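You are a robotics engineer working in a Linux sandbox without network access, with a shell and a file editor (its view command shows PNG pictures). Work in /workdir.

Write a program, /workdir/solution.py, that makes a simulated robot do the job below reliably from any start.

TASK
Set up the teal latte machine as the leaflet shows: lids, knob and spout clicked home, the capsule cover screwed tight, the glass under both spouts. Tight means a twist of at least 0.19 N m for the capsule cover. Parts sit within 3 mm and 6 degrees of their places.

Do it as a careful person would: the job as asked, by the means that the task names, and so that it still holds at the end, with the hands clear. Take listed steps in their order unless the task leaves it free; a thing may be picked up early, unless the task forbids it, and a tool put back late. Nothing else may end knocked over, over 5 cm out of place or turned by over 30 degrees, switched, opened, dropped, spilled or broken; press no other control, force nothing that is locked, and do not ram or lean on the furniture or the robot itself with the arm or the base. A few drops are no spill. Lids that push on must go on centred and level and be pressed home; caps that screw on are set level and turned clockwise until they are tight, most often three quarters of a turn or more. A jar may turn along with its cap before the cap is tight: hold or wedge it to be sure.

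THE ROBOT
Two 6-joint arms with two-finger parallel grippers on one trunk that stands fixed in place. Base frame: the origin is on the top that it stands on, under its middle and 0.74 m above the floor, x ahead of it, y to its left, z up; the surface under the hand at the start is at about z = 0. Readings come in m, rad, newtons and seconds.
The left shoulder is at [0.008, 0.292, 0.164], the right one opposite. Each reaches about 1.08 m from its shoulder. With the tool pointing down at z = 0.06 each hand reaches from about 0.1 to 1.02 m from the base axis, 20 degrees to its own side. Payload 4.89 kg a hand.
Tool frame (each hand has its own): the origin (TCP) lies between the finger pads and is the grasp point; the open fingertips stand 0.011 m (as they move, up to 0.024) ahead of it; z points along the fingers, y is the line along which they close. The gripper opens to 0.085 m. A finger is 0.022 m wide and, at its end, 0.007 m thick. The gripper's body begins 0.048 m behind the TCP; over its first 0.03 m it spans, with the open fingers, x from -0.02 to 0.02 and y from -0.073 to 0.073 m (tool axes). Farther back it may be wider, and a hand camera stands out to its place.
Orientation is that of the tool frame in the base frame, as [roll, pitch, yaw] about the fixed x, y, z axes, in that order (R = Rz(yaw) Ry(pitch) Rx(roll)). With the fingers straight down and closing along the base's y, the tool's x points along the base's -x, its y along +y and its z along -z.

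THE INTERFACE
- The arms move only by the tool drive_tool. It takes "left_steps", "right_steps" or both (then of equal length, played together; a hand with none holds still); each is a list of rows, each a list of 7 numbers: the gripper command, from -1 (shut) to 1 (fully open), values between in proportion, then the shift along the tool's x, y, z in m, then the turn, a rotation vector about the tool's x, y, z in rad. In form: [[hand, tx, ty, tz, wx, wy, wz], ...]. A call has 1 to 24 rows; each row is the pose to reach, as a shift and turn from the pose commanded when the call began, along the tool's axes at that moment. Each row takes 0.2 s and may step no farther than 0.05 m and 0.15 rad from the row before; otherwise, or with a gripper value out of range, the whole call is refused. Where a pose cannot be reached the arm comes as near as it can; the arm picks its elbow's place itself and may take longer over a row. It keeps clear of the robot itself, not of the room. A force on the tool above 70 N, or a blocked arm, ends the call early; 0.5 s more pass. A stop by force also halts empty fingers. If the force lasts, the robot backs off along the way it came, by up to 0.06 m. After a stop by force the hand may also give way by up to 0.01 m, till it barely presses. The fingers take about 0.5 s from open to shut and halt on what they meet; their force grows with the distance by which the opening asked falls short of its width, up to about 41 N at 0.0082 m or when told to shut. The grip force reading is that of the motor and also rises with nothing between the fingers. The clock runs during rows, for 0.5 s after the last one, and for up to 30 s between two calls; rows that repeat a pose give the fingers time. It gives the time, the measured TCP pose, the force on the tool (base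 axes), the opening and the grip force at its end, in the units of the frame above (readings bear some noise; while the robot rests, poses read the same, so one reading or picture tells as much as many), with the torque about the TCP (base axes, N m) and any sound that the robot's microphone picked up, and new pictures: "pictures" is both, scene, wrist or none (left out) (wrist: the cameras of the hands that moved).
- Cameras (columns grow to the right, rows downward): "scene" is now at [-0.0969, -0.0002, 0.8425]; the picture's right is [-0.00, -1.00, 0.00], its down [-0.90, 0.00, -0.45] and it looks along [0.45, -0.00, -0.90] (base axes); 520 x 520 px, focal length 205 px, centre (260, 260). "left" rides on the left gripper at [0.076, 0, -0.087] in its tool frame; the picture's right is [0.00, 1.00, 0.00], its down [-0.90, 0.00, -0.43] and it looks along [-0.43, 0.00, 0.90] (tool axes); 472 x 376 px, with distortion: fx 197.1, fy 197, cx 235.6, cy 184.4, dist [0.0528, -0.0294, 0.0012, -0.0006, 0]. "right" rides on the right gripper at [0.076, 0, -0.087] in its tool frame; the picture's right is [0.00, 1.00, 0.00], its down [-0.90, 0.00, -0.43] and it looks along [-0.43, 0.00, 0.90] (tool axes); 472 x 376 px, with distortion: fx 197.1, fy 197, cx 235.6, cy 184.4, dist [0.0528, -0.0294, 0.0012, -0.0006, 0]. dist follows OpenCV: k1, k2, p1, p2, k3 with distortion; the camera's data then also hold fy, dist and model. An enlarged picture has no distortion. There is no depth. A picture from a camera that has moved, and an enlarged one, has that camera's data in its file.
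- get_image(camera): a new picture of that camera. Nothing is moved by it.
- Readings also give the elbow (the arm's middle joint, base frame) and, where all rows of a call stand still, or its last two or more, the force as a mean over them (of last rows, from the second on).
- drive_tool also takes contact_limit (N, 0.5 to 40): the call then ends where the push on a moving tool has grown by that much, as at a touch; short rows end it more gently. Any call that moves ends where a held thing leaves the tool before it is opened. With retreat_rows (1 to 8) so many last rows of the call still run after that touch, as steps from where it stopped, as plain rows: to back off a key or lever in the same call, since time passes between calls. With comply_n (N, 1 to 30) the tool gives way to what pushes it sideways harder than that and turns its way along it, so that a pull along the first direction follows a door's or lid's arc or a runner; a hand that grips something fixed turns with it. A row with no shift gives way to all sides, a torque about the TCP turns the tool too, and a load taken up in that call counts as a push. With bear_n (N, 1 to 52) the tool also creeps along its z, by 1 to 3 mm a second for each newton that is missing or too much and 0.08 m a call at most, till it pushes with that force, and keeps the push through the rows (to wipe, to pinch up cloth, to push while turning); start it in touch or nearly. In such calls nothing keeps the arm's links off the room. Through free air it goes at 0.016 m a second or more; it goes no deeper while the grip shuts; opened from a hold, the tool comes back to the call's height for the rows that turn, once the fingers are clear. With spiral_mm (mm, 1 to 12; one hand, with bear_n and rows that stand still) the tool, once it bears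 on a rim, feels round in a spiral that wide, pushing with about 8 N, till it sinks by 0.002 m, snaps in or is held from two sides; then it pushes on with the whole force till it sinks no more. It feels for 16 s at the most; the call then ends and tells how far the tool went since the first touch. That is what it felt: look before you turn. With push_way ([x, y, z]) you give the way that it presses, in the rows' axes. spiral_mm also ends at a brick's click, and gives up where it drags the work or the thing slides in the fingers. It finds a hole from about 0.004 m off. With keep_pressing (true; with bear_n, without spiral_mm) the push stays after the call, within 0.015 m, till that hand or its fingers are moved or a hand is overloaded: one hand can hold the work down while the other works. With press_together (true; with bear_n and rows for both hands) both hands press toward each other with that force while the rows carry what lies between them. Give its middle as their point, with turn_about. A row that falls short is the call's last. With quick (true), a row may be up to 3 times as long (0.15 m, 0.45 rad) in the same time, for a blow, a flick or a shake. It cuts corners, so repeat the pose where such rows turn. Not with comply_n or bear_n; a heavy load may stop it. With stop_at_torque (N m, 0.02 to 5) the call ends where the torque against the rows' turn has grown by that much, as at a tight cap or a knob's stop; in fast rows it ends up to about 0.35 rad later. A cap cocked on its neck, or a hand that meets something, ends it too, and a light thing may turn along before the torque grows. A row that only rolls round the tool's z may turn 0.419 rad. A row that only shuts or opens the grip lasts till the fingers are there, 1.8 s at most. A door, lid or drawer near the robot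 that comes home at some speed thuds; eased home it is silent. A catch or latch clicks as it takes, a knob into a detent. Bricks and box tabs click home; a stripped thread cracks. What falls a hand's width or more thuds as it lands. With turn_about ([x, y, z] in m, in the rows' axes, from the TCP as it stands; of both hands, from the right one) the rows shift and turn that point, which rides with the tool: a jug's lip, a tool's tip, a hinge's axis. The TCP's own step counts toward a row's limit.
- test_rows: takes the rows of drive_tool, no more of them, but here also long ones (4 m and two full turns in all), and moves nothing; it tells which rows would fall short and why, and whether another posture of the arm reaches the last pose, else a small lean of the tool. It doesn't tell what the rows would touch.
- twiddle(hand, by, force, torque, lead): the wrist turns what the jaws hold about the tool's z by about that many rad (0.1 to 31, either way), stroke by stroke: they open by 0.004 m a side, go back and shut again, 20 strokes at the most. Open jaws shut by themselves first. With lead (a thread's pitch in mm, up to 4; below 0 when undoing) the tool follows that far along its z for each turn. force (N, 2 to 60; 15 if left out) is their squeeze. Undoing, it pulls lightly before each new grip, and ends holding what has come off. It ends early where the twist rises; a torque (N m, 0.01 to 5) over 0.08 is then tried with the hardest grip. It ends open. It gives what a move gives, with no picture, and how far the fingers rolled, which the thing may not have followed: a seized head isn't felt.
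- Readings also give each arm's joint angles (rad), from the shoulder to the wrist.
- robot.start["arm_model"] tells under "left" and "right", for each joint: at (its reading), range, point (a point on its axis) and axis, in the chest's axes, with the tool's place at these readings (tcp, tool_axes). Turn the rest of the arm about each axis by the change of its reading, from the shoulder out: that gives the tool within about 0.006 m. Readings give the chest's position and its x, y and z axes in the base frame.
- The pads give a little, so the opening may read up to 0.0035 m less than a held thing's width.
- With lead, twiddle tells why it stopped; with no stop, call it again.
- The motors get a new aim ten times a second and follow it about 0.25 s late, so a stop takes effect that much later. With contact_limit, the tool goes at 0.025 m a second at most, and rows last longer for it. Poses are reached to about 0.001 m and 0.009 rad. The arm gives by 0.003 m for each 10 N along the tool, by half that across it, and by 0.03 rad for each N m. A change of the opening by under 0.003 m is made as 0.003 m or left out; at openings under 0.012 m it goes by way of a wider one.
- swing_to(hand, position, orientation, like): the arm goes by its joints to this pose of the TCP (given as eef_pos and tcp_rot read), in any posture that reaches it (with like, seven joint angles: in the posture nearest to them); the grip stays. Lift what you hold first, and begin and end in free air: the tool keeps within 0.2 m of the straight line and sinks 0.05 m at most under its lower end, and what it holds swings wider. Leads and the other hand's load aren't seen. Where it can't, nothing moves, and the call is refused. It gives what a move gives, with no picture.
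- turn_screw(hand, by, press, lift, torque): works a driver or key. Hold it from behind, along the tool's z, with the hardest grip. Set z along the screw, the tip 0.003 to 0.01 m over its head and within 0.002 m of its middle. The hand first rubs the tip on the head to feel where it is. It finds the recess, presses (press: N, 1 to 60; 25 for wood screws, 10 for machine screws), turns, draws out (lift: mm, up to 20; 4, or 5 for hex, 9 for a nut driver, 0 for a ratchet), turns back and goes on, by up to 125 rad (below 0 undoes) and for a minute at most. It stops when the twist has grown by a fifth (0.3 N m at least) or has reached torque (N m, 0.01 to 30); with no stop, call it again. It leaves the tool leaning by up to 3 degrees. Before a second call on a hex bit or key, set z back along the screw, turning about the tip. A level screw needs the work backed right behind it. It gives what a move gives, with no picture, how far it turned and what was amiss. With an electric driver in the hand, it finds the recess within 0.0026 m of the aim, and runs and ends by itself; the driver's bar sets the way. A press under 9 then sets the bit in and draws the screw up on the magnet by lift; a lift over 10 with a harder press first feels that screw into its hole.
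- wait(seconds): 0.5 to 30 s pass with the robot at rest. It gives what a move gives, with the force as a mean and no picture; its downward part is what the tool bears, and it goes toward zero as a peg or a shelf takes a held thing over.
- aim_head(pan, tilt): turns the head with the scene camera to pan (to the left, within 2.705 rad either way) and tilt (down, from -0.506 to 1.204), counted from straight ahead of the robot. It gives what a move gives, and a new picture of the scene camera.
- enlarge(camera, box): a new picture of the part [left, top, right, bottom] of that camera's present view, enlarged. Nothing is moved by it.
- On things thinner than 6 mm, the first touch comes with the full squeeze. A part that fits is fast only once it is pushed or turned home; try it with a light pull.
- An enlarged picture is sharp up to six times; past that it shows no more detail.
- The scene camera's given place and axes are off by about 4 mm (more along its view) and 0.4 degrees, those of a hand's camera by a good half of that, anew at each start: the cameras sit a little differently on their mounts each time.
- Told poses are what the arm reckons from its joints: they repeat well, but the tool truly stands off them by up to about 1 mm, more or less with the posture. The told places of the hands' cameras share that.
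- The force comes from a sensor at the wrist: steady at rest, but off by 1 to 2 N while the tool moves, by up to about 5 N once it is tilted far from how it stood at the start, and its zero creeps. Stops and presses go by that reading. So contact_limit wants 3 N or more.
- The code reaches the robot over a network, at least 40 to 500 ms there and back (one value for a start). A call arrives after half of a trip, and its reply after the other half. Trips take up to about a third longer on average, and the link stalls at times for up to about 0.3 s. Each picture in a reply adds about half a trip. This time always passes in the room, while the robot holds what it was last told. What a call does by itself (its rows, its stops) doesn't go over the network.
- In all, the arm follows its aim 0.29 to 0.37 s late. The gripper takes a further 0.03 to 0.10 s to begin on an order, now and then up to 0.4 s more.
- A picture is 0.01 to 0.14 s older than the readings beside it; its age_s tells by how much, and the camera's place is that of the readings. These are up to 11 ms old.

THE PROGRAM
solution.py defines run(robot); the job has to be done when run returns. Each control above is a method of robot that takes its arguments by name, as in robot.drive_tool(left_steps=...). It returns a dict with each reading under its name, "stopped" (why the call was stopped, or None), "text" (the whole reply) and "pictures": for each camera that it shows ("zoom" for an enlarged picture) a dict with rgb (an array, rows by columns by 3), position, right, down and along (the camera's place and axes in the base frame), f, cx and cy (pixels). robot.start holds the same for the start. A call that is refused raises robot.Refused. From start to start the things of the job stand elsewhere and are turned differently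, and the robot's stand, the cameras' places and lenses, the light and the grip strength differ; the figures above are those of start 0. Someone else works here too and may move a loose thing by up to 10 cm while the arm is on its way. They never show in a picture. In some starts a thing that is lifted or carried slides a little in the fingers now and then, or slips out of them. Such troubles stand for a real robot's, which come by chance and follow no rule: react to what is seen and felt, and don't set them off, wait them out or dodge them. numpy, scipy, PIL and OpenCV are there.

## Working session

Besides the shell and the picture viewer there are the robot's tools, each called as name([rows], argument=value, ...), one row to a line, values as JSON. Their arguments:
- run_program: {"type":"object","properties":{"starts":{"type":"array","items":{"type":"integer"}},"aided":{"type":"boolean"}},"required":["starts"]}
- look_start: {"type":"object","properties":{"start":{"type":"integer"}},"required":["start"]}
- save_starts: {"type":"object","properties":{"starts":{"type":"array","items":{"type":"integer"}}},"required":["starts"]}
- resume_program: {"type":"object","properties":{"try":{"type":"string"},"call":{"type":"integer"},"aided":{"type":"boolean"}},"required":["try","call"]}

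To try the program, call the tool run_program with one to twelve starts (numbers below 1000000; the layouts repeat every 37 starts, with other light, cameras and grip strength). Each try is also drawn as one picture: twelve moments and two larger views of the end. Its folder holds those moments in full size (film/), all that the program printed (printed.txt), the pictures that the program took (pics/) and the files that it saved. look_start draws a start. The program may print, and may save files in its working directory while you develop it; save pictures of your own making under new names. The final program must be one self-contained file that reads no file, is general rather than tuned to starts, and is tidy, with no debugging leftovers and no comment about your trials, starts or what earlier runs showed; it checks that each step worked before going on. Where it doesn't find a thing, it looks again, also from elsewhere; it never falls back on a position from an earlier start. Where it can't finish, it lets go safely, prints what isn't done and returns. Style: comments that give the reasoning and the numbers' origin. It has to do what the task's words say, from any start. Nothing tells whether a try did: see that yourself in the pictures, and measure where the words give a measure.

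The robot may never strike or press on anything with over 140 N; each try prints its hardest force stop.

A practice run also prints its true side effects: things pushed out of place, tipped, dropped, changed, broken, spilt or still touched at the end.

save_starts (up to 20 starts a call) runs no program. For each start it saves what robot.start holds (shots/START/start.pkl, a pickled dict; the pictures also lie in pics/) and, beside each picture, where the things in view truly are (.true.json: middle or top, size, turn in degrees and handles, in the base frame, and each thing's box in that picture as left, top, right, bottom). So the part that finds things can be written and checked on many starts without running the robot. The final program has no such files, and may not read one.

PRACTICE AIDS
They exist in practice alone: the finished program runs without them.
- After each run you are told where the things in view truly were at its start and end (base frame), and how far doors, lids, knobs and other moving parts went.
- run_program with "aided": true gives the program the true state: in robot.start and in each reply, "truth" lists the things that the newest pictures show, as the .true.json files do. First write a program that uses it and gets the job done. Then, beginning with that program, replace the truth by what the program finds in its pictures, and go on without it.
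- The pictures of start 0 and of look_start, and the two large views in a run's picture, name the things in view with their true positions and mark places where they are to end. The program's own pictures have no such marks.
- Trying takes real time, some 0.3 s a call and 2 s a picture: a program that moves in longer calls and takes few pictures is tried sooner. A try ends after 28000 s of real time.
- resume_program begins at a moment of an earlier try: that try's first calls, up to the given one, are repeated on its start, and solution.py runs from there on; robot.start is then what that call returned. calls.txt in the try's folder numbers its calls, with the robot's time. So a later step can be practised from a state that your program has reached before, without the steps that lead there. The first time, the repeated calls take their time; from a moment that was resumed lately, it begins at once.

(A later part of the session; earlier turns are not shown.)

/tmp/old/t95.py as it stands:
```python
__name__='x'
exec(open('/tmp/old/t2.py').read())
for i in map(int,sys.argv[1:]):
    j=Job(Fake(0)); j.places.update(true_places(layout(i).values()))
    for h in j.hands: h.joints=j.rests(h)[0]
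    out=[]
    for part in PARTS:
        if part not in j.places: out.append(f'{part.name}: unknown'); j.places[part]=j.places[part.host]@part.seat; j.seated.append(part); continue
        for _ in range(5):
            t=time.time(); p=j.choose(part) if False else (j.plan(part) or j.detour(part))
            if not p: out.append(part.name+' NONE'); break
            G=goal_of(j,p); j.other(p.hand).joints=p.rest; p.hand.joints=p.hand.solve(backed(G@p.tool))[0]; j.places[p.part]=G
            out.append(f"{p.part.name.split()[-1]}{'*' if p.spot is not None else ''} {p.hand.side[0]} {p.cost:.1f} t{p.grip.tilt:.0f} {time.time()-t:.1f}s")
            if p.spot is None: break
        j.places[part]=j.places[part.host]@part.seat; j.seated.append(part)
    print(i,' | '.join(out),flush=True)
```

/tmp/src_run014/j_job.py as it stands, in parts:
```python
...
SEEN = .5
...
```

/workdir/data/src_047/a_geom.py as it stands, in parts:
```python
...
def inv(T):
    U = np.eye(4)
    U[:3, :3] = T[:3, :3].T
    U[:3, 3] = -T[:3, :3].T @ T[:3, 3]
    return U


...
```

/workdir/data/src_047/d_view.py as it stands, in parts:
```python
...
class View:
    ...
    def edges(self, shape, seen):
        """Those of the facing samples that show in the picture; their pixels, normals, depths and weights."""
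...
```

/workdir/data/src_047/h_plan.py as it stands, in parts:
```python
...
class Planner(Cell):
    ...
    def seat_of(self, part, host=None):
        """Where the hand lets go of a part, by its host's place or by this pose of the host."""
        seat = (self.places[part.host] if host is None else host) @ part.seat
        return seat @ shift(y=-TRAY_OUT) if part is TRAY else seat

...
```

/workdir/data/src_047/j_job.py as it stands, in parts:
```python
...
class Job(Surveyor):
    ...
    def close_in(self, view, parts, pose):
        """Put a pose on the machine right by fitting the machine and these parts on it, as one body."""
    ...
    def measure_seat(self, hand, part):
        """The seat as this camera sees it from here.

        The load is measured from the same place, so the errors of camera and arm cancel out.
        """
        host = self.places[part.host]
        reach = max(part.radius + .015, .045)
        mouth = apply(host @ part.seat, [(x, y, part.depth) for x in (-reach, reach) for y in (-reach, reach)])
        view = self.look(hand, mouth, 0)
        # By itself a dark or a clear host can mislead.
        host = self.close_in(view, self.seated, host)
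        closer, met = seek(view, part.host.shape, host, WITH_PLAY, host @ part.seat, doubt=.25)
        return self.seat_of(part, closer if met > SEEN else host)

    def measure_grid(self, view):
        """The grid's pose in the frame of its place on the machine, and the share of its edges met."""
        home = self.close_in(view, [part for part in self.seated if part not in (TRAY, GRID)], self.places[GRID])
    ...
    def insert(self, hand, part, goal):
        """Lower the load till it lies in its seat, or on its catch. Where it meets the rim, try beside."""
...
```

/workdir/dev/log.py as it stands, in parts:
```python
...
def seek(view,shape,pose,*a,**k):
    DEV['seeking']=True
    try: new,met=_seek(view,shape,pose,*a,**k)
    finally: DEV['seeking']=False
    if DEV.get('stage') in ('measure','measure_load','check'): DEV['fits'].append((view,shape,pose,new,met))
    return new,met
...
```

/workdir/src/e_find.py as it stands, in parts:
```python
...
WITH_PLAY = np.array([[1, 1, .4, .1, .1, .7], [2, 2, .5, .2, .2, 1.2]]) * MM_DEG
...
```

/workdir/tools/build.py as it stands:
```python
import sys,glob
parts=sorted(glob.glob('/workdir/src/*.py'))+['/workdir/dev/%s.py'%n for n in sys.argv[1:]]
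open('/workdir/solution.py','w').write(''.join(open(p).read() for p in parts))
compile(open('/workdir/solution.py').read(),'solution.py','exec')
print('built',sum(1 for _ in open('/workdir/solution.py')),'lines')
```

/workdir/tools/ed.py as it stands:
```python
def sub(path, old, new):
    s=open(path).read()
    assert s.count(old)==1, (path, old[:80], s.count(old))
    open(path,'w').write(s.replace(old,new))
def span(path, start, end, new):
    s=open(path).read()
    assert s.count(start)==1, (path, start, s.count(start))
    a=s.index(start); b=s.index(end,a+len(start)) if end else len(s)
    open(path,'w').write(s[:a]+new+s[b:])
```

```bash
cd /workdir && python3 - <<'EOF'
import sys; sys.path.insert(0,'tools')
from ed import sub
sub('src/j_job.py',"""        host = self.close_in(view, self.seated, host)
        closer, met = seek(view, part.host.shape, host, WITH_PLAY, host @ part.seat, doubt=.25)
        return self.seat_of(part, closer if met > SEEN else host)
""","""        host = self.close_in(view, self.seated, host)
        closer, met = seek(view, part.host.shape, host, WITH_PLAY, host @ part.seat, doubt=.25)
        # The knob may hide all of the tube but a short arc, and that would fit any ring nearby.
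        shown = len(view.edges(part.host.shape, inv(view.pose) @ host)[0]) > 30
        return self.seat_of(part, closer if shown and met > SEEN else host)
""")
EOF
cat dev/t95.py; grep -n "stopped\|Trouble" runs/047_start1128/printed.txt; head -5 runs/047_start1128/calls.txt | cut -c1-300
```

```text
__name__='x'
exec(open('/workdir/dev/t2.py').read())
for i in map(int,sys.argv[1:]):
    j=Job(Fake(0)); j.places.update(true_places(layout(i).values()))
    for h in j.hands: h.joints=j.rests(h)[0]
    out=[]
    for part in PARTS:
        if part not in j.places: out.append(f'{part.name}: unknown'); j.places[part]=j.places[part.host]@part.seat; j.seated.append(part); continue
        for _ in range(5):
            t=time.time(); p=j.choose(part) if False else (j.plan(part) or j.detour(part))
            if not p: out.append(part.name+' NONE'); break
            G=goal_of(j,p); j.other(p.hand).joints=p.rest; p.hand.joints=p.hand.solve(backed(G@p.tool))[0]; j.places[p.part]=G
            out.append(f"{p.part.name.split()[-1]}{'*' if p.spot is not None else ''} {p.hand.side[0]} {p.cost:.1f} t{p.grip.tilt:.0f}{'W'*(p.grip.width<.003)} r{p.rest[0]/DEG:.0f} {time.time()-t:.1f}s")
            if p.spot is None: break
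        j.places[part]=j.places[part.host]@part.seat; j.seated.append(part)
    print(i,' | '.join(out),flush=True)
1:Trouble: the fingers did not get down to the drip grid.
2:Trouble: the fingers did not get down to the drip grid.
1 0.2 s enlarge
2 7.0 s enlarge
3 7.6 s enlarge
4 8.2 s enlarge
5 8.8 s enlarge
```

```bash
cd /workdir && cat src/h_plan.py
```

```text
# --------------------------------------------------------------- planning

# rest: the idle arm's joints. tool: the pose, in the part's frame, of the grip as it is turned for taking.
# spot: where on the bench the part goes (None: into its seat), spin: how it is turned there.
Plan = namedtuple('Plan', 'cost part hand rest grip tool spot spin')

# The tray is let into its bay this far out, so that the fingers stay in front of the machine.
TRAY_OUT = 26 * MM
# An idle arm holds its hand high: (pan in degrees towards the middle, lift, elbow).
RESTS = np.array([(pan * DEG, lift, elbow, lift + elbow, math.pi / 2, 0) for pan, lift, elbow in
                  ((0, -.25, 1.7), (0, -.7, 1.95), (-25, -.25, 1.7), (-25, -.7, 1.95), (20, -.15, 1.55),
                   (25, -.7, 1.95), (0, -.15, 1.35), (0, -1.05, 2.05), (25, -1.05, 2.05), (50, -1.05, 2.05),
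                   (20, .15, .9), (45, -.1, 1.), (45, .25, .75), (45, -.4, 1.1), (60, -.05, .75), (60, .3, .5),
                   (75, 0, .6))])


def chain(corners, count):
    """Poses along the straight lines between these."""
    return [corners[0]] + [between(a, b, k / count) for a, b in zip(corners, corners[1:]) for k in range(1, count + 1)]


def backed(tool):
    """The tool drawn back so far that its fingers are clear of what they held."""
    return tool @ shift(z=-.05)


class Planner(Cell):
    """Works out which hand takes a part, how, and what has to make way first."""

    def __init__(self, robot):
        super().__init__(robot)
        self.failures = Counter()

    def loose(self, places):
        return {part: places[part] for part in PARTS if part in places and part not in self.seated + list(IN_BLOCK)}

    def seat_of(self, part, host=None):
        """Where the hand lets go of a part, by its host's place or by this pose of the host."""
        seat = (self.places[part.host] if host is None else host) @ part.seat
        return seat @ shift(y=-TRAY_OUT) if part is TRAY else seat

    def hover(self, part, pose, tool):
        """The tool above its grip on a part, with the fingertips 35 mm higher than the part."""
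        tool = pose @ tool
        tip = apply(tool, (0, 0, fingertip(.085)))
        # Next to an arm's foot the hand comes in from the side, under the collar.
        outward = min(((tip - hand.foot) * (1, 1, 0) for hand in self.hands), key=norm)
        way = UP + unit(outward) * np.clip((.15 - norm(outward)) / .015, 0, 3)
        # The way runs along the pads, which stand aslant on a part that leans.
        way -= way @ tool[:3, 1] * tool[:3, 1]
        return shift(*way * (part.shape.heights(pose)[1] + .035 - tip[2]) / max(way[2], .5)) @ tool

    def way_in(self, part, goal):
        """A part's poses on its way to a goal: where it is looked at, just before it enters, and there."""
        def off(front, height):
            return shift(*self.places.get(MACHINE, goal)[:3, :3] @ (0, -front, height)) @ goal

        if on_bench(part, goal):
            return [raised(goal, .04), raised(goal, 4 * MM), goal]
        if part is GLASS:
            # It slides in from the front, sinking as it goes: the milk spout passes only 5 mm over its rim.
            return [off(.08, 4.5 * MM), off(0, 2 * MM), goal]
        # The hand is too tall to lift the grid straight over the tray, under the machine's head.
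        return [off(.02 * (part is GRID), part.depth + .035), off(0, part.depth + 3 * MM), goal]

    def tray_push(self, hand, places, out=TRAY_OUT):
        """The shut fingers' poses above the tray that stands this far out, before it, and where it is home; or None."""
        machine, fingers = self.places[MACHINE], hand_balls(0)[0]
        ways = []
        for lean, spin in itertools.product((12, 17, 22), (0, 45, -45, 90, -90)):
            tool = tool_at((3 * MM, 0, .018), 90 * DEG, lean * DEG, 0) @ turn(z=spin * DEG)
            middles = apply(tool, fingers[:, :3])
            foremost = (middles[:, 1] + fingers[:, 3])[middles[:, 2] < .032].max()
            ways.append([machine @ shift(0, -.082 - foremost - front, height) @ tool
                         for front, height in ((out + PLAY, .05), (out + PLAY, 0), (0, 0))])
        pushed = [TRAY, GRID] if GRID in self.seated else [TRAY]
        space = Space(hand, without(places, *pushed), self.other(hand), None)
        gaps = space.line_gaps([chain(way, 3) for way in ways], 0)
        return ways[gaps.argmax()] if gaps.max() > 3 * MM else None

    def fingertip_press(self, hand, part):
        """The shut fingers' poses above a part's top and on it; or None."""
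        top, ways = apply(self.places[part], (0, 0, part.height)), []
        for tilt, yaw in itertools.product((0, 12, -12, 25, -25), range(0, 360, 30)):
            # A tilted hand presses with the lower corner of its pads, 11 mm off their middle.
            tool = tool_at(top, yaw * DEG, tilt * DEG, 0) @ shift(x=-11 * MM * np.sign(tilt))
            ways.append([raised(tool, .03), tool])
        gaps = Space(hand, without(self.places, part), self.other(hand), self.other(hand).joints).line_gaps(ways, 0)
        costs = np.arange(len(ways)) // 12 + .2 * np.abs(hand.solve([way[0] for way in ways]) - hand.joints).sum(1)
        costs = np.where(gaps > 3 * MM, costs + .01 / np.maximum(gaps, 1e-4), np.inf)
        return ways[costs.argmin()] if np.isfinite(costs.min()) else None

    def rests(self, hand):
        """The postures in which this arm may idle, its present one first."""
        rests = RESTS[self.space(hand, beside=False).gaps(RESTS, .085, hand.load) > .012]
        return sorted(rests, key=lambda rest: np.abs(rest - hand.joints).max() > .05) or [hand.joints]

    def options(self, part, pose, grips, places, line):
        """For each hand and each grip that has room along line(tool): the cost, the part's turn, and the line.

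        'pose' is where the part is when it is taken or let go.
        """
        spaces = {hand: Space(hand, without(places, part), self.other(hand), None) for hand in self.hands}
        # The fingers come from above, and they close level on a part that has fallen flat.
        out, slope = {}, .1 if fallen(pose) and lies_flat(part, pose) else .6
        for grip in grips:
            rises = [(pose @ spin @ grip.tool)[2] for spin in part.turns]
            spins = [spin for spin, rise in zip(part.turns, rises) if rise[2] < -.3 and abs(rise[1]) < slope]
            lines = [line(spin @ grip.tool) for spin in spins]
            for hand in self.hands if lines else ():
                gaps = spaces[hand].line_gaps(lines, opened(grip.width))
                pan, _, elbow, _, _, roll = hand.solve([poses[-1] for poses in lines]).T
                strain = (.15 * np.abs(roll) + 3 * np.maximum(np.abs(elbow - 1.7) - .7, 0)
                          + 1.5 * np.maximum(pan - .8, 0))
                costs = np.where(gaps > 2.5 * MM, .02 / np.maximum(gaps, 1e-4) + strain, np.inf)
                best = costs.argmin()
                if np.isfinite(costs[best]):
                    out[hand, grip] = costs[best], spins[best], lines[best]
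        return out

    def takes(self, part, places):
        pose = places[part]
        return self.options(part, pose, part.fallen_grips if fallen(pose) else part.grips, places,
                            lambda tool: chain([self.hover(part, pose, tool), pose @ tool], 3))

    def puts(self, part, goal, places, takes):
        """The options for bringing a part to a goal, among these pairs of a hand and a grip."""
        way = chain(self.way_in(part, goal), 3)
        hulls = np.array([apply(pose, part.shape.hull) for pose in way])
        if clearance(hulls, self.loose(without(places, part))).min() < 4 * MM:
            return {}
        if not on_bench(part, goal):
            # The cover is turned about the tool's axis, and a push across that axis bends the wrist.
            steepest = 0 if part is COVER else 15 if part.catch and part not in IN_BLOCK else 90
            hands = [hand for hand in self.hands if part is not TRAY or self.tray_push(hand, places)]
            # Seen edge-on, a part and its seat don't show how far away they are. The glass has room to spare,
            # and what can't stand has to go in by the grip that it has.
            any_view = part is GLASS or part in IN_BLOCK
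            takes = [(hand, grip) for hand, grip in takes
                     if hand in hands and grip.tilt <= steepest and (any_view or grip.seen_from_above)]
        out = self.options(part, goal, dict.fromkeys(grip for _, grip in takes), places,
                           lambda tool: [pose @ tool for pose in way] + [backed(goal @ tool)])
        return {pair: out[pair] for pair in takes if pair in out}

    def plan(self, part, spot=None, taken=None):
        """The best way to bring a part to this spot, or else to its seat; or None.

        It is taken from its place, unless it has been taken by an earlier plan.
        """
        goal = self.seat_of(part) if spot is None else spot
        takes = ({(taken.hand, taken.grip): (0, taken.tool @ inv(taken.grip.tool), [taken.hand.pose])} if taken
                 else self.takes(part, self.places))
        plans, beside = [], {}
        for (hand, grip), put in self.puts(part, goal, self.places, takes).items():
            if hand not in beside:
                other = self.other(hand)
                beside[hand] = [(rest, Space(hand, {}, other, rest)) for rest in self.rests(other)]
            take = takes[hand, grip]
            cost = take[0] + put[0] + grip.cost + self.failures[hand, grip] ** 2 + self.failures[hand, part]
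            joints, load = hand.solve(take[2] + put[2]), (part, inv(grip.tool))
            clear = ((order, rest) for order, (rest, space) in enumerate(beside[hand])
                     if space.gaps(joints, .085).min() > 5 * MM and space.shoulder_gap(joints[:-1], load) > 5 * MM)
            plans += [Plan(cost + .3 * order, part, hand, rest, grip, take[1] @ grip.tool, spot, put[1] @ inv(take[1]))
                      for order, rest in itertools.islice(clear, 2)]
        feasible = []
        for plan in sorted(plans, key=lambda plan: plan.cost)[:8]:
            hand = plan.hand
            above, entry = hand.solve([takes[hand, plan.grip][2][0],
                                       self.way_in(part, goal @ plan.spin)[0] @ plan.tool])
            there, back = (Space(hand, places, self.other(hand), plan.rest)
                           for places in (self.places, without(self.places, part)))
            way = back.route(above, entry, plan.grip.width, (part, inv(plan.tool)))
            if way is not None and (taken or there.route(hand.joints, above, .085) is not None):
                # A load that slips from high up may land anyhow, so 0.1 m of height count like 15 degrees of tilt.
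                heights = carried(hand.links(way)[0], inv(plan.tool)[None, :3, 3])[..., 2]
                feasible.append(plan._replace(cost=plan.cost + 10 * heights.max()))
            if len(feasible) > 3:
                break
        return min(feasible, key=lambda plan: plan.cost, default=None)

    def spots(self, part, here, rest):
        """Poses in which a part may wait on the bench in this rest, the roomiest and those nearest to 'here' first."""
        if part in IN_BLOCK and not fallen(rest):
            # It can't stand, but in a hole. In its own, with its arm swung past the knob, the spout has most room.
            for yaw in (140, 133, 147) if part is SPOUT and part.host in self.seated else ():
                yield raised(self.seat_of(part), part.catch) @ turn(z=yaw * DEG)
            for yaw in range(0, 360, 45) if BLOCK in self.places else ():
                yield self.places[BLOCK] @ shift(*IN_BLOCK[part][:3, 3]) @ turn(z=yaw * DEG)
            return
        radius = np.hypot(*apply(rest, part.shape.hull)[:, :2].T).max()
        points = np.array([(x, y, .01) for x in np.arange(.1, .53, .02) for y in np.arange(-.44, .47, .02)])
        room = clearance(points, without(self.places, part, BENCH)) - radius
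        for hand in self.hands:
            # The shoulder sweeps 0.22 m round the arm's foot.
            room = np.minimum(room, np.hypot(*(points - hand.foot)[:, :2].T) - .2 - radius / 2)
        # The lane in front of the bay stays free for the tray, the grid and the glass.
        machine = self.places.get(MACHINE, np.eye(4))
        u, v = apply(inv(machine), points)[:, :2].T
        room = np.minimum(room, np.maximum(np.abs(u) - .06, -v - .17) - radius)
        away = np.hypot(*(points - here[:3, 3])[:, :2].T)
        merit = np.minimum(room, .07) - .04 * away
        yaws = (0, 90, 45, -45, 180, -90, 135, -135)[:8 if fallen(rest) else 4 if len(part.turns) < 3 else 1]
        for _ in range(8):
            best = points[merit.argmax()]
            if room[merit.argmax()] < .015:
                return
            for yaw in yaws:
                yield standing(*best[:2], yaw_of(machine) + yaw * DEG) @ rest
            merit[np.hypot(*(points - best)[:, :2].T) < .07] = -1

    def aside(self, part, helps, rest=np.eye(4)):
        """A plan that sets a loose part down on a free spot where it helps; or None."""
        takes = self.takes(part, self.places)
        # The spot decides which grips can serve, so those that have failed before are tried last.
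        for failed in sorted({self.failures[pair] for pair in takes}):
            pairs = [pair for pair in takes if self.failures[pair] == failed]
            for spot in self.spots(part, self.places[part], rest):
                if self.puts(part, spot, self.places, pairs) and helps({**self.places, part: spot}):
                    if plan := self.plan(part, spot):
                        return plan
        return None

    def parking(self, hand):
        """A pose on the bench at which this hand can set down what it holds; or None."""
        part, held = hand.load[0], (hand, Grip(inv(hand.load[1]), hand.width, 0, 0))
        # If it fits none of its rests, it is let down as it hangs from upright fingers.
        hanging = turn(y=math.pi) @ hand.load[1]
        hanging = raised(hanging, max(-part.shape.heights(hanging)[0], fingertip(hand.width)))
        for rest in [np.eye(4), *(rest for rest, _ in part.falls), hanging]:
            for spot in self.spots(part, hand.load_pose, rest):
                for _, spin, _ in self.puts(part, spot, self.places, [held]).values():
                    if self.route(hand, hand.solve(hand.carrying_to(self.way_in(part, spot @ spin)[0]))[0]) is not None:
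                        return spot @ spin
        return None

    def reaches(self, part, goal, places):
        """Whether one grip serves both to take a part and to bring it to a goal."""
        return bool(self.puts(part, goal, places, self.takes(part, places)))

    def supposing(self, places):
        supposed = copy.copy(self)
        supposed.places = places
        return supposed

    def righting(self, part, twice=True):
        """A plan that turns a fallen part towards its feet, or else lays it where that can be done; or None."""
        def onward(places):
            return self.supposing(places).plan(part) or self.supposing(places).righting(part, False)

        lean = lean_of(self.places[part])
        for rest in sorted([np.eye(4)] + [rest for rest, _ in part.falls], key=lean_of):
            if lean_of(rest) < lean - .1:
                plan = self.aside(part, bool, rest)
            else:
                plan = twice and lean_of(rest) < max(lean, 90 * DEG) + .1 and self.aside(part, onward, rest)
            if plan:
                return plan
        return None

    def detour(self, part):
        """A plan for a move to a free spot that brings this part nearer to its seat; or None.

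        The part itself may wait there, turned for a better grip, or what stands in its way.
        """
        goal = self.seat_of(part)

        def direct(places):
            return self.reaches(part, goal, places)

        def by_a_spot(places):
            return bool(self.takes(part, places)
                        and self.puts(part, goal, places, list(itertools.product(self.hands, part.grips))))

        movable = not fallen(self.places[part]) and part not in IN_BLOCK and by_a_spot(self.places)
        if fallen(self.places[part]):
            plan = self.righting(part)
        else:
            plan = movable and self.aside(part, lambda places: self.supposing(places).plan(part))
        if plan:
            return plan
        # What is in the way shows when the loose parts are put back, the farthest first, on a bare bench.
        loose = self.loose(without(self.places, part))
        places, blocking = without(self.places, *loose), []
        works = direct if direct(places) else by_a_spot
        ends = np.array([self.places[part][:2, 3], goal[:2, 3]])
        nearest = sorted(loose, key=lambda other: np.hypot(*(ends - loose[other][:2, 3]).T).min())
        for other in nearest[::-1] if works(places) else ():
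            if works({**places, other: loose[other]}):
                places[other] = loose[other]
            else:
                blocking.insert(0, other)
        # If those are hemmed in themselves, their neighbours go first.
        for other in blocking + [other for other in nearest[:4] if blocking and other not in blocking]:
            if plan := self.aside(other, lambda after: works({**places, other: after[other]})):
                return plan
        # Else it is at least brought to where there are more ways to take it.
        ways = len(self.takes(part, self.places))
        return self.aside(part, lambda after: len(self.takes(part, after)) > ways + 1) if movable else None
```

```bash
cd /workdir && python3 tools/build.py names log routes && (OMP_NUM_THREADS=1 nohup python3 dev/t95.py $(seq 0 36) > /tmp/t95_new.txt 2>&1 &) ; sleep 1; echo started
```

```text
built 2812 lines
started
```

run_program(starts=[1128,1147,1150,1152,1153,1154,1156,1157,1158,1159,1160,1162], aided=true)

```text
start 1128: the program ran to its end; ended at 1552 s after 679 calls; force stops 0; side effects: none; picture: runs/050_start1128/film.png
truly, at the start (base frame, m): teal latte machine middle [0.284, -0.018, 0.092], turned -86.0 degrees; small drip tray middle [0.28, 0.198, 0.012], turned 114.0 degrees; drip grid middle [0.1, -0.026, 0.007], turned -87.0 degrees; tall water tank middle [0.329, 0.321, 0.07], turned 75.0 degrees; short milk container middle [0.378, -0.289, 0.048], turned -112.0 degrees; suction tube middle [0.229, -0.299, 0.069], turned -124.0 degrees; latte glass middle [0.114, 0.112, 0.038], turned -101.0 degrees; water tank lid middle [0.13, 0.208, 0.013], turned 161.0 degrees; capsule cover middle [0.071, -0.128, 0.023], turned 100.0 degrees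; frothing lid middle [0.306, -0.406, 0.015], turned -5.0 degrees; froth knob middle [0.225, -0.377, 0.011], turned -134.0 degrees; milk spout middle [0.269, -0.239, 0.038], turned -124.0 degrees; leaflet middle [0.524, -0.07, 0.233], turned -90.0 degrees; drying block middle [0.254, -0.261, 0.018], turned -124.0 degrees; letter d middle [0.343, -0.546, 0.038], turned -90.0 degrees
truly, at the end (base frame, m): teal latte machine middle [0.284, -0.018, 0.092], turned -86.0 degrees; small drip tray middle [0.239, -0.024, 0.02], turned 94.0 degrees; drip grid middle [0.239, -0.024, 0.033], turned -86.0 degrees; tall water tank middle [0.297, 0.075, 0.082], turned 94.0 degrees; short milk container middle [0.246, -0.116, 0.06], turned -86.0 degrees; suction tube middle [0.251, -0.13, 0.083], turned -26.0 degrees; latte glass middle [0.238, -0.024, 0.078], turned 8.0 degrees; water tank lid middle [0.297, 0.075, 0.159], turned 94.0 degrees; capsule cover middle [0.309, -0.019, 0.198], turned -82.0 degrees; frothing lid middle [0.246, -0.116, 0.116], turned -86.0 degrees; froth knob middle [0.251, -0.13, 0.142], turned -70.0 degrees; milk spout middle [0.23, -0.067, 0.134], turned -86.0 degrees; drying block middle [0.254, -0.261, 0.018], turned -124.0 degrees; leaflet middle [0.524, -0.07, 0.233], turned -90.0 degrees; letter h middle [0.287, -0.546, 0.038], turned -90.0 degrees; letter d middle [0.343, -0.546, 0.038], turned -90.0 degrees
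#163 Trouble: the fingers did not get down to the drip grid.
#176 Trouble: the fingers did not get down to the drip grid.
#421 Trouble: the drip grid has come out of the tray.
#678 The latte machine is set up.
off: []
calls 679 time 1551 cpu 312

start 1147: the program ran to its end; ended at 1132 s after 546 calls; force stops 0; side effects: none; picture: runs/050_start1147/film.png
truly, at the start (base frame, m): teal latte machine middle [0.373, -0.061, 0.092], turned -94.0 degrees; small drip tray middle [0.122, -0.079, 0.012], turned -168.0 degrees; drip grid middle [0.526, 0.214, 0.007], turned 114.0 degrees; tall water tank middle [0.259, 0.342, 0.07], turned -142.0 degrees; short milk container middle [0.468, -0.384, 0.048], turned 72.0 degrees; suction tube middle [0.273, -0.353, 0.069], turned -79.0 degrees; latte glass middle [0.171, 0.129, 0.038], turned -28.0 degrees; water tank lid middle [0.461, 0.332, 0.013], turned -142.0 degrees; capsule cover middle [0.222, 0.027, 0.023], turned -92.0 degrees; frothing lid middle [0.366, -0.378, 0.015], turned 92.0 degrees; froth knob middle [0.251, -0.424, 0.011], turned -26.0 degrees; milk spout middle [0.259, -0.282, 0.038], turned -79.0 degrees; leaflet middle [0.624, -0.07, 0.233], turned -90.0 degrees; letter d middle [0.443, -0.546, 0.038], turned -90.0 degrees; letter h middle [0.387, -0.546, 0.038], turned -90.0 degrees; letter e middle [0.443, -0.592, 0.038], turned -90.0 degrees
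truly, at the end (base frame, m): teal latte machine middle [0.373, -0.061, 0.092], turned -94.0 degrees; small drip tray middle [0.328, -0.061, 0.02], turned 86.0 degrees; drip grid middle [0.327, -0.06, 0.033], turned -94.0 degrees; tall water tank middle [0.399, 0.028, 0.082], turned -94.0 degrees; short milk container middle [0.322, -0.153, 0.06], turned 85.0 degrees; suction tube middle [0.325, -0.167, 0.083], turned 31.0 degrees; latte glass middle [0.326, -0.06, 0.078], turned 72.0 degrees; water tank lid middle [0.399, 0.028, 0.159], turned -94.0 degrees; capsule cover middle [0.398, -0.066, 0.198], turned 78.0 degrees; frothing lid middle [0.322, -0.153, 0.116], turned -95.0 degrees; froth knob middle [0.325, -0.167, 0.142], turned -16.0 degrees; milk spout middle [0.313, -0.102, 0.134], turned -94.0 degrees; leaflet middle [0.624, -0.07, 0.233], turned -90.0 degrees; drying block middle [0.264, -0.308, 0.018], turned -79.0 degrees; letter d middle [0.443, -0.546, 0.038], turned -90.0 degrees; letter h middle [0.387, -0.546, 0.038], turned -90.0 degrees
#545 The latte machine is set up.
off: []
calls 546 time 1131 cpu 167

start 1150: the program ran to its end; ended at 1077 s after 605 calls; force stops 0; side effects: none; picture: runs/050_start1150/film.png
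truly, at the start (base frame, m): teal latte machine middle [0.373, 0.084, 0.092], turned -93.0 degrees; small drip tray middle [0.455, 0.301, 0.012], turned -48.0 degrees; drip grid middle [0.202, 0.177, 0.007], turned -137.0 degrees; tall water tank middle [0.545, 0.469, 0.07], turned 26.0 degrees; purple coffee capsule middle [0.085, 0.22, 0.013], turned 44.0 degrees; short milk container middle [0.518, -0.206, 0.048], turned -8.0 degrees; suction tube middle [0.259, -0.204, 0.069], turned -120.0 degrees; latte glass middle [0.378, 0.516, 0.038], turned -31.0 degrees; water tank lid middle [0.365, 0.408, 0.013], turned -94.0 degrees; capsule cover middle [0.313, 0.308, 0.023], turned 151.0 degrees; frothing lid middle [0.386, -0.233, 0.015], turned 95.0 degrees; froth knob middle [0.402, -0.15, 0.011], turned -21.0 degrees; milk spout middle [0.295, -0.141, 0.038], turned -120.0 degrees; leaflet middle [0.624, 0.08, 0.233], turned -90.0 degrees; drying block middle [0.282, -0.163, 0.018], turned -120.0 degrees
truly, at the end (base frame, m): teal latte machine middle [0.373, 0.084, 0.092], turned -93.0 degrees; small drip tray middle [0.328, 0.084, 0.02], turned -93.0 degrees; drip grid middle [0.328, 0.083, 0.033], turned -93.0 degrees; tall water tank middle [0.398, 0.173, 0.082], turned -93.0 degrees; short milk container middle [0.324, -0.008, 0.06], turned 87.0 degrees; suction tube middle [0.327, -0.021, 0.083], turned -82.0 degrees; latte glass middle [0.328, 0.083, 0.078], turned 172.0 degrees; water tank lid middle [0.398, 0.173, 0.159], turned 87.0 degrees; capsule cover middle [0.398, 0.079, 0.198], turned -39.0 degrees; frothing lid middle [0.324, -0.008, 0.116], turned -93.0 degrees; froth knob middle [0.327, -0.022, 0.142], turned 5.0 degrees; milk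 spout middle [0.314, 0.043, 0.134], turned -94.0 degrees; leaflet middle [0.624, 0.08, 0.233], turned -90.0 degrees; letter d middle [0.443, -0.396, 0.038], turned -90.0 degrees; letter h middle [0.387, -0.396, 0.038], turned -90.0 degrees; letter e middle [0.443, -0.442, 0.038], turned -90.0 degrees
#604 The latte machine is set up.
off: []
calls 605 time 1076 cpu 130

start 1152: the program ran to its end; ended at 1016 s after 517 calls; force stops 0; side effects: none; picture: runs/050_start1152/film.png
truly, at the start (base frame, m): teal latte machine middle [0.407, 0.072, 0.092], turned -87.0 degrees; small drip tray middle [0.209, 0.085, 0.012], turned 105.0 degrees; drip grid middle [0.217, -0.019, 0.007], turned -70.0 degrees; tall water tank middle [0.49, 0.337, 0.07], turned 102.0 degrees; purple coffee capsule middle [0.263, -0.261, 0.013], turned -55.0 degrees; short milk container middle [0.435, -0.127, 0.048], turned 0.0 degrees; suction tube middle [0.381, -0.293, 0.069], turned -71.0 degrees; latte glass middle [0.136, 0.315, 0.038], turned -4.0 degrees; water tank lid middle [0.315, 0.303, 0.013], turned -174.0 degrees; capsule cover middle [0.149, 0.175, 0.023], turned 159.0 degrees; frothing lid middle [0.157, -0.109, 0.015], turned -13.0 degrees; froth knob middle [0.282, -0.139, 0.011], turned -66.0 degrees; milk spout middle [0.358, -0.224, 0.038], turned -71.0 degrees; leaflet middle [0.624, 0.03, 0.233], turned -90.0 degrees; letter d middle [0.443, -0.446, 0.038], turned -90.0 degrees; letter e middle [0.443, -0.492, 0.038], turned -90.0 degrees
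truly, at the end (base frame, m): teal latte machine middle [0.407, 0.072, 0.092], turned -87.0 degrees; small drip tray middle [0.362, 0.067, 0.02], turned -87.0 degrees; drip grid middle [0.363, 0.066, 0.033], turned -87.0 degrees; tall water tank middle [0.423, 0.164, 0.082], turned 93.0 degrees; purple coffee capsule middle [0.433, 0.071, 0.188], turned -52.0 degrees; short milk container middle [0.368, -0.026, 0.06], turned 93.0 degrees; suction tube middle [0.373, -0.039, 0.083], turned -26.0 degrees; latte glass middle [0.362, 0.066, 0.078], turned -136.0 degrees; water tank lid middle [0.423, 0.164, 0.159], turned 93.0 degrees; capsule cover middle [0.432, 0.071, 0.198], turned -57.0 degrees; frothing lid middle [0.368, -0.026, 0.116], turned -87.0 degrees; froth knob middle [0.373, -0.039, 0.142], turned -32.0 degrees; milk spout middle [0.352, 0.024, 0.134], turned -87.0 degrees; leaflet middle [0.624, 0.03, 0.233], turned -90.0 degrees; drying block middle [0.366, -0.249, 0.018], turned -71.0 degrees; letter d middle [0.443, -0.446, 0.038], turned -90.0 degrees
#516 The latte machine is set up.
off: []
calls 517 time 1015 cpu 142

start 1153: the program ran to its end; ended at 1107 s after 614 calls; force stops 0; side effects: none; picture: runs/050_start1153/film.png
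truly, at the start (base frame, m): teal latte machine middle [0.395, 0.083, 0.092], turned -90.0 degrees; small drip tray middle [0.231, 0.304, 0.012], turned 171.0 degrees; drip grid middle [0.216, 0.191, 0.007], turned -106.0 degrees; tall water tank middle [0.4, 0.317, 0.07], turned 168.0 degrees; purple coffee capsule middle [0.206, -0.183, 0.013], turned 61.0 degrees; short milk container middle [0.438, -0.155, 0.048], turned 18.0 degrees; suction tube middle [0.308, -0.223, 0.069], turned -81.0 degrees; latte glass middle [0.239, 0.1, 0.038], turned 100.0 degrees; water tank lid middle [0.476, 0.439, 0.013], turned 4.0 degrees; capsule cover middle [0.154, 0.083, 0.023], turned 56.0 degrees; frothing lid middle [0.156, -0.03, 0.015], turned 43.0 degrees; froth knob middle [0.376, -0.26, 0.011], turned 161.0 degrees; milk spout middle [0.297, -0.151, 0.038], turned -81.0 degrees; leaflet middle [0.624, 0.08, 0.233], turned -90.0 degrees; letter d middle [0.443, -0.396, 0.038], turned -90.0 degrees; drying block middle [0.301, -0.177, 0.018], turned -81.0 degrees
truly, at the end (base frame, m): teal latte machine middle [0.395, 0.083, 0.092], turned -90.0 degrees; small drip tray middle [0.349, 0.08, 0.02], turned 89.0 degrees; drip grid middle [0.349, 0.081, 0.033], turned -91.0 degrees; tall water tank middle [0.415, 0.173, 0.082], turned 90.0 degrees; short milk container middle [0.351, -0.011, 0.06], turned 90.0 degrees; suction tube middle [0.355, -0.025, 0.083], turned -47.0 degrees; latte glass middle [0.348, 0.081, 0.078], turned 53.0 degrees; water tank lid middle [0.415, 0.173, 0.159], turned -90.0 degrees; capsule cover middle [0.42, 0.08, 0.198], turned -54.0 degrees; frothing lid middle [0.351, -0.011, 0.116], turned -90.0 degrees; froth knob middle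 [0.355, -0.025, 0.142], turned -140.0 degrees; milk spout middle [0.338, 0.039, 0.134], turned -91.0 degrees; leaflet middle [0.624, 0.08, 0.233], turned -90.0 degrees; letter d middle [0.443, -0.396, 0.038], turned -90.0 degrees; letter h middle [0.387, -0.396, 0.038], turned -90.0 degrees; letter e middle [0.443, -0.442, 0.038], turned -90.0 degrees
#613 The latte machine is set up.
off: []
calls 614 time 1107 cpu 172

start 1154: the program ran to its end; ended at 952 s after 532 calls; force stops 0; side effects: none; picture: runs/050_start1154/film.png
truly, at the start (base frame, m): teal latte machine middle [0.385, 0.027, 0.092], turned -90.0 degrees; small drip tray middle [0.171, 0.298, 0.012], turned 87.0 degrees; drip grid middle [0.119, -0.094, 0.007], turned 123.0 degrees; tall water tank middle [0.512, 0.283, 0.07], turned -120.0 degrees; purple coffee capsule middle [0.438, -0.175, 0.013], turned 145.0 degrees; short milk container middle [0.307, -0.35, 0.048], turned 97.0 degrees; suction tube middle [0.271, -0.246, 0.069], turned -89.0 degrees; latte glass middle [0.371, 0.255, 0.038], turned 26.0 degrees; water tank lid middle [0.177, 0.109, 0.013], turned 177.0 degrees; capsule cover middle [0.21, 0.005, 0.023], turned -43.0 degrees; frothing lid middle [0.469, -0.316, 0.015], turned 134.0 degrees; froth knob middle [0.174, -0.201, 0.011], turned 72.0 degrees; milk spout middle [0.27, -0.173, 0.038], turned -89.0 degrees; leaflet middle [0.623, -0.024, 0.233], turned -88.0 degrees; letter d middle [0.443, -0.496, 0.038], turned -90.0 degrees; letter h middle [0.387, -0.496, 0.038], turned -90.0 degrees
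truly, at the end (base frame, m): teal latte machine middle [0.385, 0.027, 0.092], turned -90.0 degrees; small drip tray middle [0.34, 0.024, 0.02], turned -90.0 degrees; drip grid middle [0.34, 0.024, 0.033], turned -90.0 degrees; tall water tank middle [0.405, 0.118, 0.082], turned 90.0 degrees; purple coffee capsule middle [0.411, 0.025, 0.188], turned 150.0 degrees; short milk container middle [0.341, -0.067, 0.06], turned 90.0 degrees; latte glass middle [0.339, 0.024, 0.078], turned 177.0 degrees; water tank lid middle [0.405, 0.118, 0.159], turned -90.0 degrees; capsule cover middle [0.41, 0.024, 0.198], turned 141.0 degrees; frothing lid middle [0.341, -0.067, 0.116], turned -90.0 degrees; froth knob middle [0.345, -0.081, 0.142], turned 72.0 degrees; milk spout middle [0.328, -0.017, 0.134], turned -89.0 degrees; leaflet middle [0.623, -0.024, 0.233], turned -88.0 degrees; letter d middle [0.443, -0.496, 0.038], turned -90.0 degrees; letter h middle [0.387, -0.496, 0.038], turned -90.0 degrees; drying block middle [0.271, -0.199, 0.018], turned -89.0 degrees
#531 The latte machine is set up.
off: []
calls 532 time 952 cpu 183

start 1156: the program ran to its end; ended at 1025 s after 530 calls; force stops 0; side effects: none; picture: runs/050_start1156/film.png
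truly, at the start (base frame, m): teal latte machine middle [0.421, -0.066, 0.092], turned -90.0 degrees; small drip tray middle [0.142, 0.161, 0.012], turned -168.0 degrees; drip grid middle [0.252, -0.001, 0.007], turned -113.0 degrees; tall water tank middle [0.398, 0.177, 0.07], turned -93.0 degrees; purple coffee capsule middle [0.259, -0.126, 0.013], turned 157.0 degrees; short milk container middle [0.49, -0.362, 0.048], turned -57.0 degrees; suction tube middle [0.24, -0.307, 0.069], turned -106.0 degrees; latte glass middle [0.308, 0.164, 0.038], turned -48.0 degrees; water tank lid middle [0.533, 0.257, 0.013], turned 139.0 degrees; capsule cover middle [0.12, -0.108, 0.023], turned 82.0 degrees; frothing lid middle [0.355, -0.293, 0.015], turned 88.0 degrees; froth knob middle [0.141, -0.011, 0.011], turned -64.0 degrees; milk spout middle [0.26, -0.237, 0.038], turned -106.0 degrees; leaflet middle [0.624, -0.07, 0.233], turned -90.0 degrees; letter d middle [0.443, -0.546, 0.038], turned -90.0 degrees; letter h middle [0.387, -0.546, 0.038], turned -90.0 degrees
truly, at the end (base frame, m): teal latte machine middle [0.421, -0.066, 0.092], turned -90.0 degrees; small drip tray middle [0.376, -0.069, 0.02], turned 90.0 degrees; drip grid middle [0.375, -0.07, 0.033], turned -90.0 degrees; tall water tank middle [0.441, 0.025, 0.082], turned -90.0 degrees; short milk container middle [0.377, -0.161, 0.06], turned -90.0 degrees; suction tube middle [0.38, -0.174, 0.083], turned 0.0 degrees; latte glass middle [0.374, -0.069, 0.078], turned 71.0 degrees; water tank lid middle [0.441, 0.025, 0.159], turned 90.0 degrees; capsule cover middle [0.446, -0.069, 0.198], turned -144.0 degrees; frothing lid middle [0.377, -0.161, 0.116], turned -90.0 degrees; froth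 knob middle [0.381, -0.175, 0.142], turned 176.0 degrees; milk spout middle [0.364, -0.11, 0.134], turned -90.0 degrees; drying block middle [0.253, -0.262, 0.018], turned -106.0 degrees; letter h middle [0.387, -0.546, 0.038], turned -90.0 degrees; leaflet middle [0.624, -0.07, 0.233], turned -90.0 degrees
#529 The latte machine is set up.
off: []
calls 530 time 1024 cpu 127

start 1157: the program ran to its end; ended at 1459 s after 777 calls; force stops 0; side effects: none; picture: runs/050_start1157/film.png
truly, at the start (base frame, m): teal latte machine middle [0.351, -0.01, 0.092], turned -91.0 degrees; small drip tray middle [0.37, 0.405, 0.012], turned -63.0 degrees; drip grid middle [0.172, 0.292, 0.007], turned -68.0 degrees; tall water tank middle [0.41, 0.256, 0.07], turned -180.0 degrees; purple coffee capsule middle [0.188, 0.162, 0.013], turned -131.0 degrees; short milk container middle [0.125, -0.08, 0.048], turned 163.0 degrees; suction tube middle [0.204, -0.31, 0.069], turned -121.0 degrees; latte glass middle [0.152, 0.076, 0.038], turned 179.0 degrees; water tank lid middle [0.519, 0.377, 0.013], turned -40.0 degrees; capsule cover middle [0.296, 0.288, 0.023], turned -116.0 degrees; frothing lid middle [0.387, -0.345, 0.015], turned -177.0 degrees; froth knob middle [0.198, -0.17, 0.011], turned -64.0 degrees; milk spout middle [0.241, -0.248, 0.038], turned -121.0 degrees; leaflet middle [0.574, -0.02, 0.233], turned -90.0 degrees; letter d middle [0.393, -0.496, 0.038], turned -90.0 degrees; drying block middle [0.227, -0.27, 0.018], turned -121.0 degrees
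truly, at the end (base frame, m): teal latte machine middle [0.351, -0.011, 0.092], turned -91.0 degrees; small drip tray middle [0.306, -0.012, 0.02], turned -91.0 degrees; drip grid middle [0.307, -0.013, 0.033], turned 89.0 degrees; tall water tank middle [0.373, 0.079, 0.082], turned 89.0 degrees; short milk container middle [0.306, -0.104, 0.06], turned 89.0 degrees; suction tube middle [0.31, -0.118, 0.083], turned -57.0 degrees; latte glass middle [0.306, -0.013, 0.078], turned -83.0 degrees; water tank lid middle [0.373, 0.079, 0.159], turned -91.0 degrees; capsule cover middle [0.376, -0.014, 0.198], turned 51.0 degrees; frothing lid middle [0.306, -0.104, 0.116], turned -91.0 degrees; froth knob middle [0.309, -0.118, 0.142], turned -65.0 degrees; milk spout middle [0.293, -0.054, 0.134], turned -91.0 degrees; leaflet middle [0.574, -0.02, 0.233], turned -90.0 degrees; letter d middle [0.393, -0.496, 0.038], turned -90.0 degrees; letter h middle [0.337, -0.496, 0.038], turned -90.0 degrees; drying block middle [0.227, -0.27, 0.018], turned -121.0 degrees
#776 The latte machine is set up.
off: []
calls 777 time 1459 cpu 158

start 1158: the program ran to its end; ended at 1083 s after 604 calls; force stops 0; side effects: none; picture: runs/050_start1158/film.png
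truly, at the start (base frame, m): teal latte machine middle [0.406, 0.102, 0.092], turned -87.0 degrees; small drip tray middle [0.428, 0.465, 0.012], turned 33.0 degrees; tall water tank middle [0.346, 0.341, 0.07], turned 44.0 degrees; purple coffee capsule middle [0.218, 0.012, 0.013], turned -8.0 degrees; short milk container middle [0.443, -0.108, 0.048], turned -90.0 degrees; suction tube middle [0.328, -0.203, 0.069], turned -81.0 degrees; latte glass middle [0.526, 0.413, 0.038], turned -59.0 degrees; water tank lid middle [0.265, 0.479, 0.013], turned 116.0 degrees; capsule cover middle [0.263, 0.125, 0.023], turned -19.0 degrees; frothing lid middle [0.45, -0.252, 0.015], turned -29.0 degrees; froth knob middle [0.165, -0.026, 0.011], turned 173.0 degrees; milk spout middle [0.317, -0.132, 0.038], turned -81.0 degrees; letter d middle [0.443, -0.396, 0.038], turned -90.0 degrees; letter e middle [0.443, -0.442, 0.038], turned -90.0 degrees; letter h middle [0.387, -0.396, 0.038], turned -90.0 degrees; letter f middle [0.443, -0.488, 0.038], turned -90.0 degrees
truly, at the end (base frame, m): teal latte machine middle [0.411, 0.132, 0.092], turned -86.0 degrees; small drip tray middle [0.366, 0.126, 0.02], turned 93.0 degrees; drip grid middle [0.365, 0.126, 0.033], turned 93.0 degrees; tall water tank middle [0.425, 0.223, 0.082], turned -86.0 degrees; short milk container middle [0.372, 0.035, 0.06], turned -86.0 degrees; suction tube middle [0.378, 0.021, 0.083], turned -41.0 degrees; latte glass middle [0.364, 0.126, 0.078], turned -22.0 degrees; water tank lid middle [0.425, 0.223, 0.159], turned 94.0 degrees; capsule cover middle [0.436, 0.131, 0.198], turned -80.0 degrees; frothing lid middle [0.372, 0.035, 0.116], turned -86.0 degrees; froth knob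 middle [0.377, 0.021, 0.142], turned 162.0 degrees; milk spout middle [0.356, 0.084, 0.134], turned -86.0 degrees; leaflet middle [0.624, 0.08, 0.233], turned -90.0 degrees; letter d middle [0.443, -0.396, 0.038], turned -90.0 degrees; letter h middle [0.387, -0.396, 0.038], turned -90.0 degrees; letter e middle [0.443, -0.442, 0.038], turned -90.0 degrees
#61 TRUTH MOVED teal latte machine [0.406, 0.102, 0.092] -> [0.411, 0.132, 0.092] tilt 0
#404 Trouble: the frothing lid has slipped out of the fingers.
#603 The latte machine is set up.
off: []
calls 604 time 1083 cpu 158

start 1159: the program ran to its end; ended at 956 s after 550 calls; force stops 0; side effects: none; picture: runs/050_start1159/film.png
truly, at the start (base frame, m): teal latte machine middle [0.364, 0.098, 0.092], turned -94.0 degrees; small drip tray middle [0.205, 0.28, 0.012], turned 133.0 degrees; drip grid middle [0.095, 0.196, 0.007], turned 11.0 degrees; tall water tank middle [0.51, 0.35, 0.07], turned -50.0 degrees; purple coffee capsule middle [0.101, -0.014, 0.013], turned 117.0 degrees; short milk container middle [0.416, -0.278, 0.048], turned -163.0 degrees; suction tube middle [0.239, -0.206, 0.069], turned -87.0 degrees; latte glass middle [0.221, 0.472, 0.038], turned 139.0 degrees; water tank lid middle [0.464, 0.521, 0.013], turned 110.0 degrees; capsule cover middle [0.204, -0.003, 0.023], turned -41.0 degrees; frothing lid middle [0.106, -0.168, 0.015], turned -143.0 degrees; froth knob middle [0.305, -0.135, 0.011], turned 90.0 degrees; milk spout middle [0.236, -0.134, 0.038], turned -87.0 degrees; leaflet middle [0.579, 0.072, 0.233], turned -89.0 degrees; letter d middle [0.393, -0.396, 0.038], turned -90.0 degrees; letter h middle [0.337, -0.396, 0.038], turned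 -90.0 degrees
truly, at the end (base frame, m): teal latte machine middle [0.364, 0.097, 0.092], turned -94.0 degrees; small drip tray middle [0.319, 0.098, 0.02], turned 86.0 degrees; drip grid middle [0.318, 0.098, 0.033], turned -94.0 degrees; tall water tank middle [0.391, 0.186, 0.082], turned -94.0 degrees; short milk container middle [0.313, 0.007, 0.06], turned 86.0 degrees; suction tube middle [0.316, -0.007, 0.083], turned -63.0 degrees; latte glass middle [0.317, 0.098, 0.078], turned -34.0 degrees; water tank lid middle [0.391, 0.186, 0.159], turned -95.0 degrees; capsule cover middle [0.389, 0.093, 0.198], turned -3.0 degrees; frothing lid middle [0.313, 0.007, 0.116], turned -94.0 degrees; froth knob middle [0.316, -0.007, 0.142], turned 117.0 degrees; milk spout middle [0.304, 0.058, 0.134], turned -94.0 degrees; leaflet middle [0.579, 0.072, 0.233], turned -89.0 degrees; letter d middle [0.393, -0.396, 0.038], turned -90.0 degrees; letter h middle [0.337, -0.396, 0.038], turned -90.0 degrees; letter e middle [0.393, -0.442, 0.038], turned -90.0 degrees
#549 The latte machine is set up.
off: []
calls 550 time 955 cpu 122

start 1160: the program ran to its end; ended at 950 s after 546 calls; force stops 0; side effects: none; picture: runs/050_start1160/film.png
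truly, at the start (base frame, m): teal latte machine middle [0.395, -0.067, 0.092], turned -90.0 degrees; small drip tray middle [0.239, -0.023, 0.012], turned -25.0 degrees; drip grid middle [0.211, -0.237, 0.007], turned 24.0 degrees; tall water tank middle [0.419, 0.297, 0.07], turned -40.0 degrees; purple coffee capsule middle [0.16, 0.018, 0.013], turned -175.0 degrees; short milk container middle [0.245, -0.405, 0.048], turned 56.0 degrees; suction tube middle [0.389, -0.343, 0.069], turned -84.0 degrees; latte glass middle [0.463, 0.175, 0.038], turned 108.0 degrees; water tank lid middle [0.3, 0.29, 0.013], turned 116.0 degrees; capsule cover middle [0.249, 0.132, 0.023], turned -125.0 degrees; frothing lid middle [0.456, -0.425, 0.015], turned 82.0 degrees; froth knob middle [0.453, -0.314, 0.011], turned 147.0 degrees; milk spout middle [0.382, -0.271, 0.038], turned -84.0 degrees; leaflet middle [0.624, -0.065, 0.233], turned -90.0 degrees; drying block middle [0.385, -0.296, 0.018], turned -84.0 degrees; letter d middle [0.443, -0.546, 0.038], turned -90.0 degrees
truly, at the end (base frame, m): teal latte machine middle [0.395, -0.067, 0.092], turned -90.0 degrees; small drip tray middle [0.35, -0.07, 0.02], turned -90.0 degrees; drip grid middle [0.35, -0.07, 0.033], turned 89.0 degrees; tall water tank middle [0.415, 0.023, 0.082], turned -90.0 degrees; short milk container middle [0.351, -0.161, 0.06], turned -90.0 degrees; suction tube middle [0.355, -0.175, 0.083], turned -30.0 degrees; latte glass middle [0.348, -0.069, 0.078], turned 107.0 degrees; water tank lid middle [0.415, 0.023, 0.159], turned 90.0 degrees; capsule cover middle [0.42, -0.07, 0.198], turned 38.0 degrees; frothing lid middle [0.351, -0.161, 0.116], turned -90.0 degrees; froth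 knob middle [0.355, -0.175, 0.142], turned 161.0 degrees; milk spout middle [0.339, -0.111, 0.134], turned -92.0 degrees; leaflet middle [0.624, -0.065, 0.233], turned -90.0 degrees; drying block middle [0.385, -0.296, 0.018], turned -84.0 degrees; letter d middle [0.443, -0.546, 0.038], turned -90.0 degrees; letter h middle [0.387, -0.546, 0.038], turned -90.0 degrees
#545 The latte machine is set up.
off: []
calls 546 time 950 cpu 131

start 1162: the program ran to its end; ended at 1043 s after 548 calls; force stops 0; side effects: none; picture: runs/050_start1162/film.png
truly, at the start (base frame, m): teal latte machine middle [0.351, 0.128, 0.092], turned -91.0 degrees; small drip tray middle [0.175, 0.289, 0.012], turned 59.0 degrees; drip grid middle [0.148, 0.047, 0.007], turned 108.0 degrees; tall water tank middle [0.398, 0.338, 0.07], turned 90.0 degrees; purple coffee capsule middle [0.138, -0.082, 0.013], turned -166.0 degrees; short milk container middle [0.196, -0.239, 0.048], turned -26.0 degrees; suction tube middle [0.307, -0.165, 0.069], turned -118.0 degrees; water tank lid middle [0.455, 0.445, 0.013], turned -9.0 degrees; capsule cover middle [0.141, 0.194, 0.023], turned 79.0 degrees; frothing lid middle [0.517, -0.217, 0.015], turned -68.0 degrees; froth knob middle [0.244, -0.053, 0.011], turned -94.0 degrees; milk spout middle [0.341, -0.102, 0.038], turned -118.0 degrees; leaflet middle [0.574, 0.085, 0.233], turned -88.0 degrees; drying block middle [0.329, -0.124, 0.018], turned -118.0 degrees; letter d middle [0.393, -0.396, 0.038], turned -90.0 degrees
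truly, at the end (base frame, m): teal latte machine middle [0.351, 0.128, 0.092], turned -91.0 degrees; small drip tray middle [0.305, 0.126, 0.02], turned -91.0 degrees; drip grid middle [0.305, 0.125, 0.033], turned -91.0 degrees; tall water tank middle [0.373, 0.218, 0.082], turned -91.0 degrees; short milk container middle [0.305, 0.034, 0.06], turned -91.0 degrees; suction tube middle [0.309, 0.021, 0.083], turned -91.0 degrees; latte glass middle [0.304, 0.125, 0.078], turned 158.0 degrees; water tank lid middle [0.373, 0.218, 0.159], turned -91.0 degrees; capsule cover middle [0.376, 0.125, 0.198], turned -115.0 degrees; frothing lid middle [0.305, 0.034, 0.116], turned -91.0 degrees; froth knob middle [0.308, 0.02, 0.142], turned -64.0 degrees; milk spout middle [0.292, 0.085, 0.134], turned -90.0 degrees; leaflet middle [0.574, 0.085, 0.233], turned -88.0 degrees; letter h middle [0.337, -0.396, 0.038], turned -90.0 degrees; letter d middle [0.393, -0.396, 0.038], turned -90.0 degrees; letter i middle [0.337, -0.442, 0.038], turned -90.0 degrees
#547 The latte machine is set up.
off: []
calls 548 time 1042 cpu 140
```

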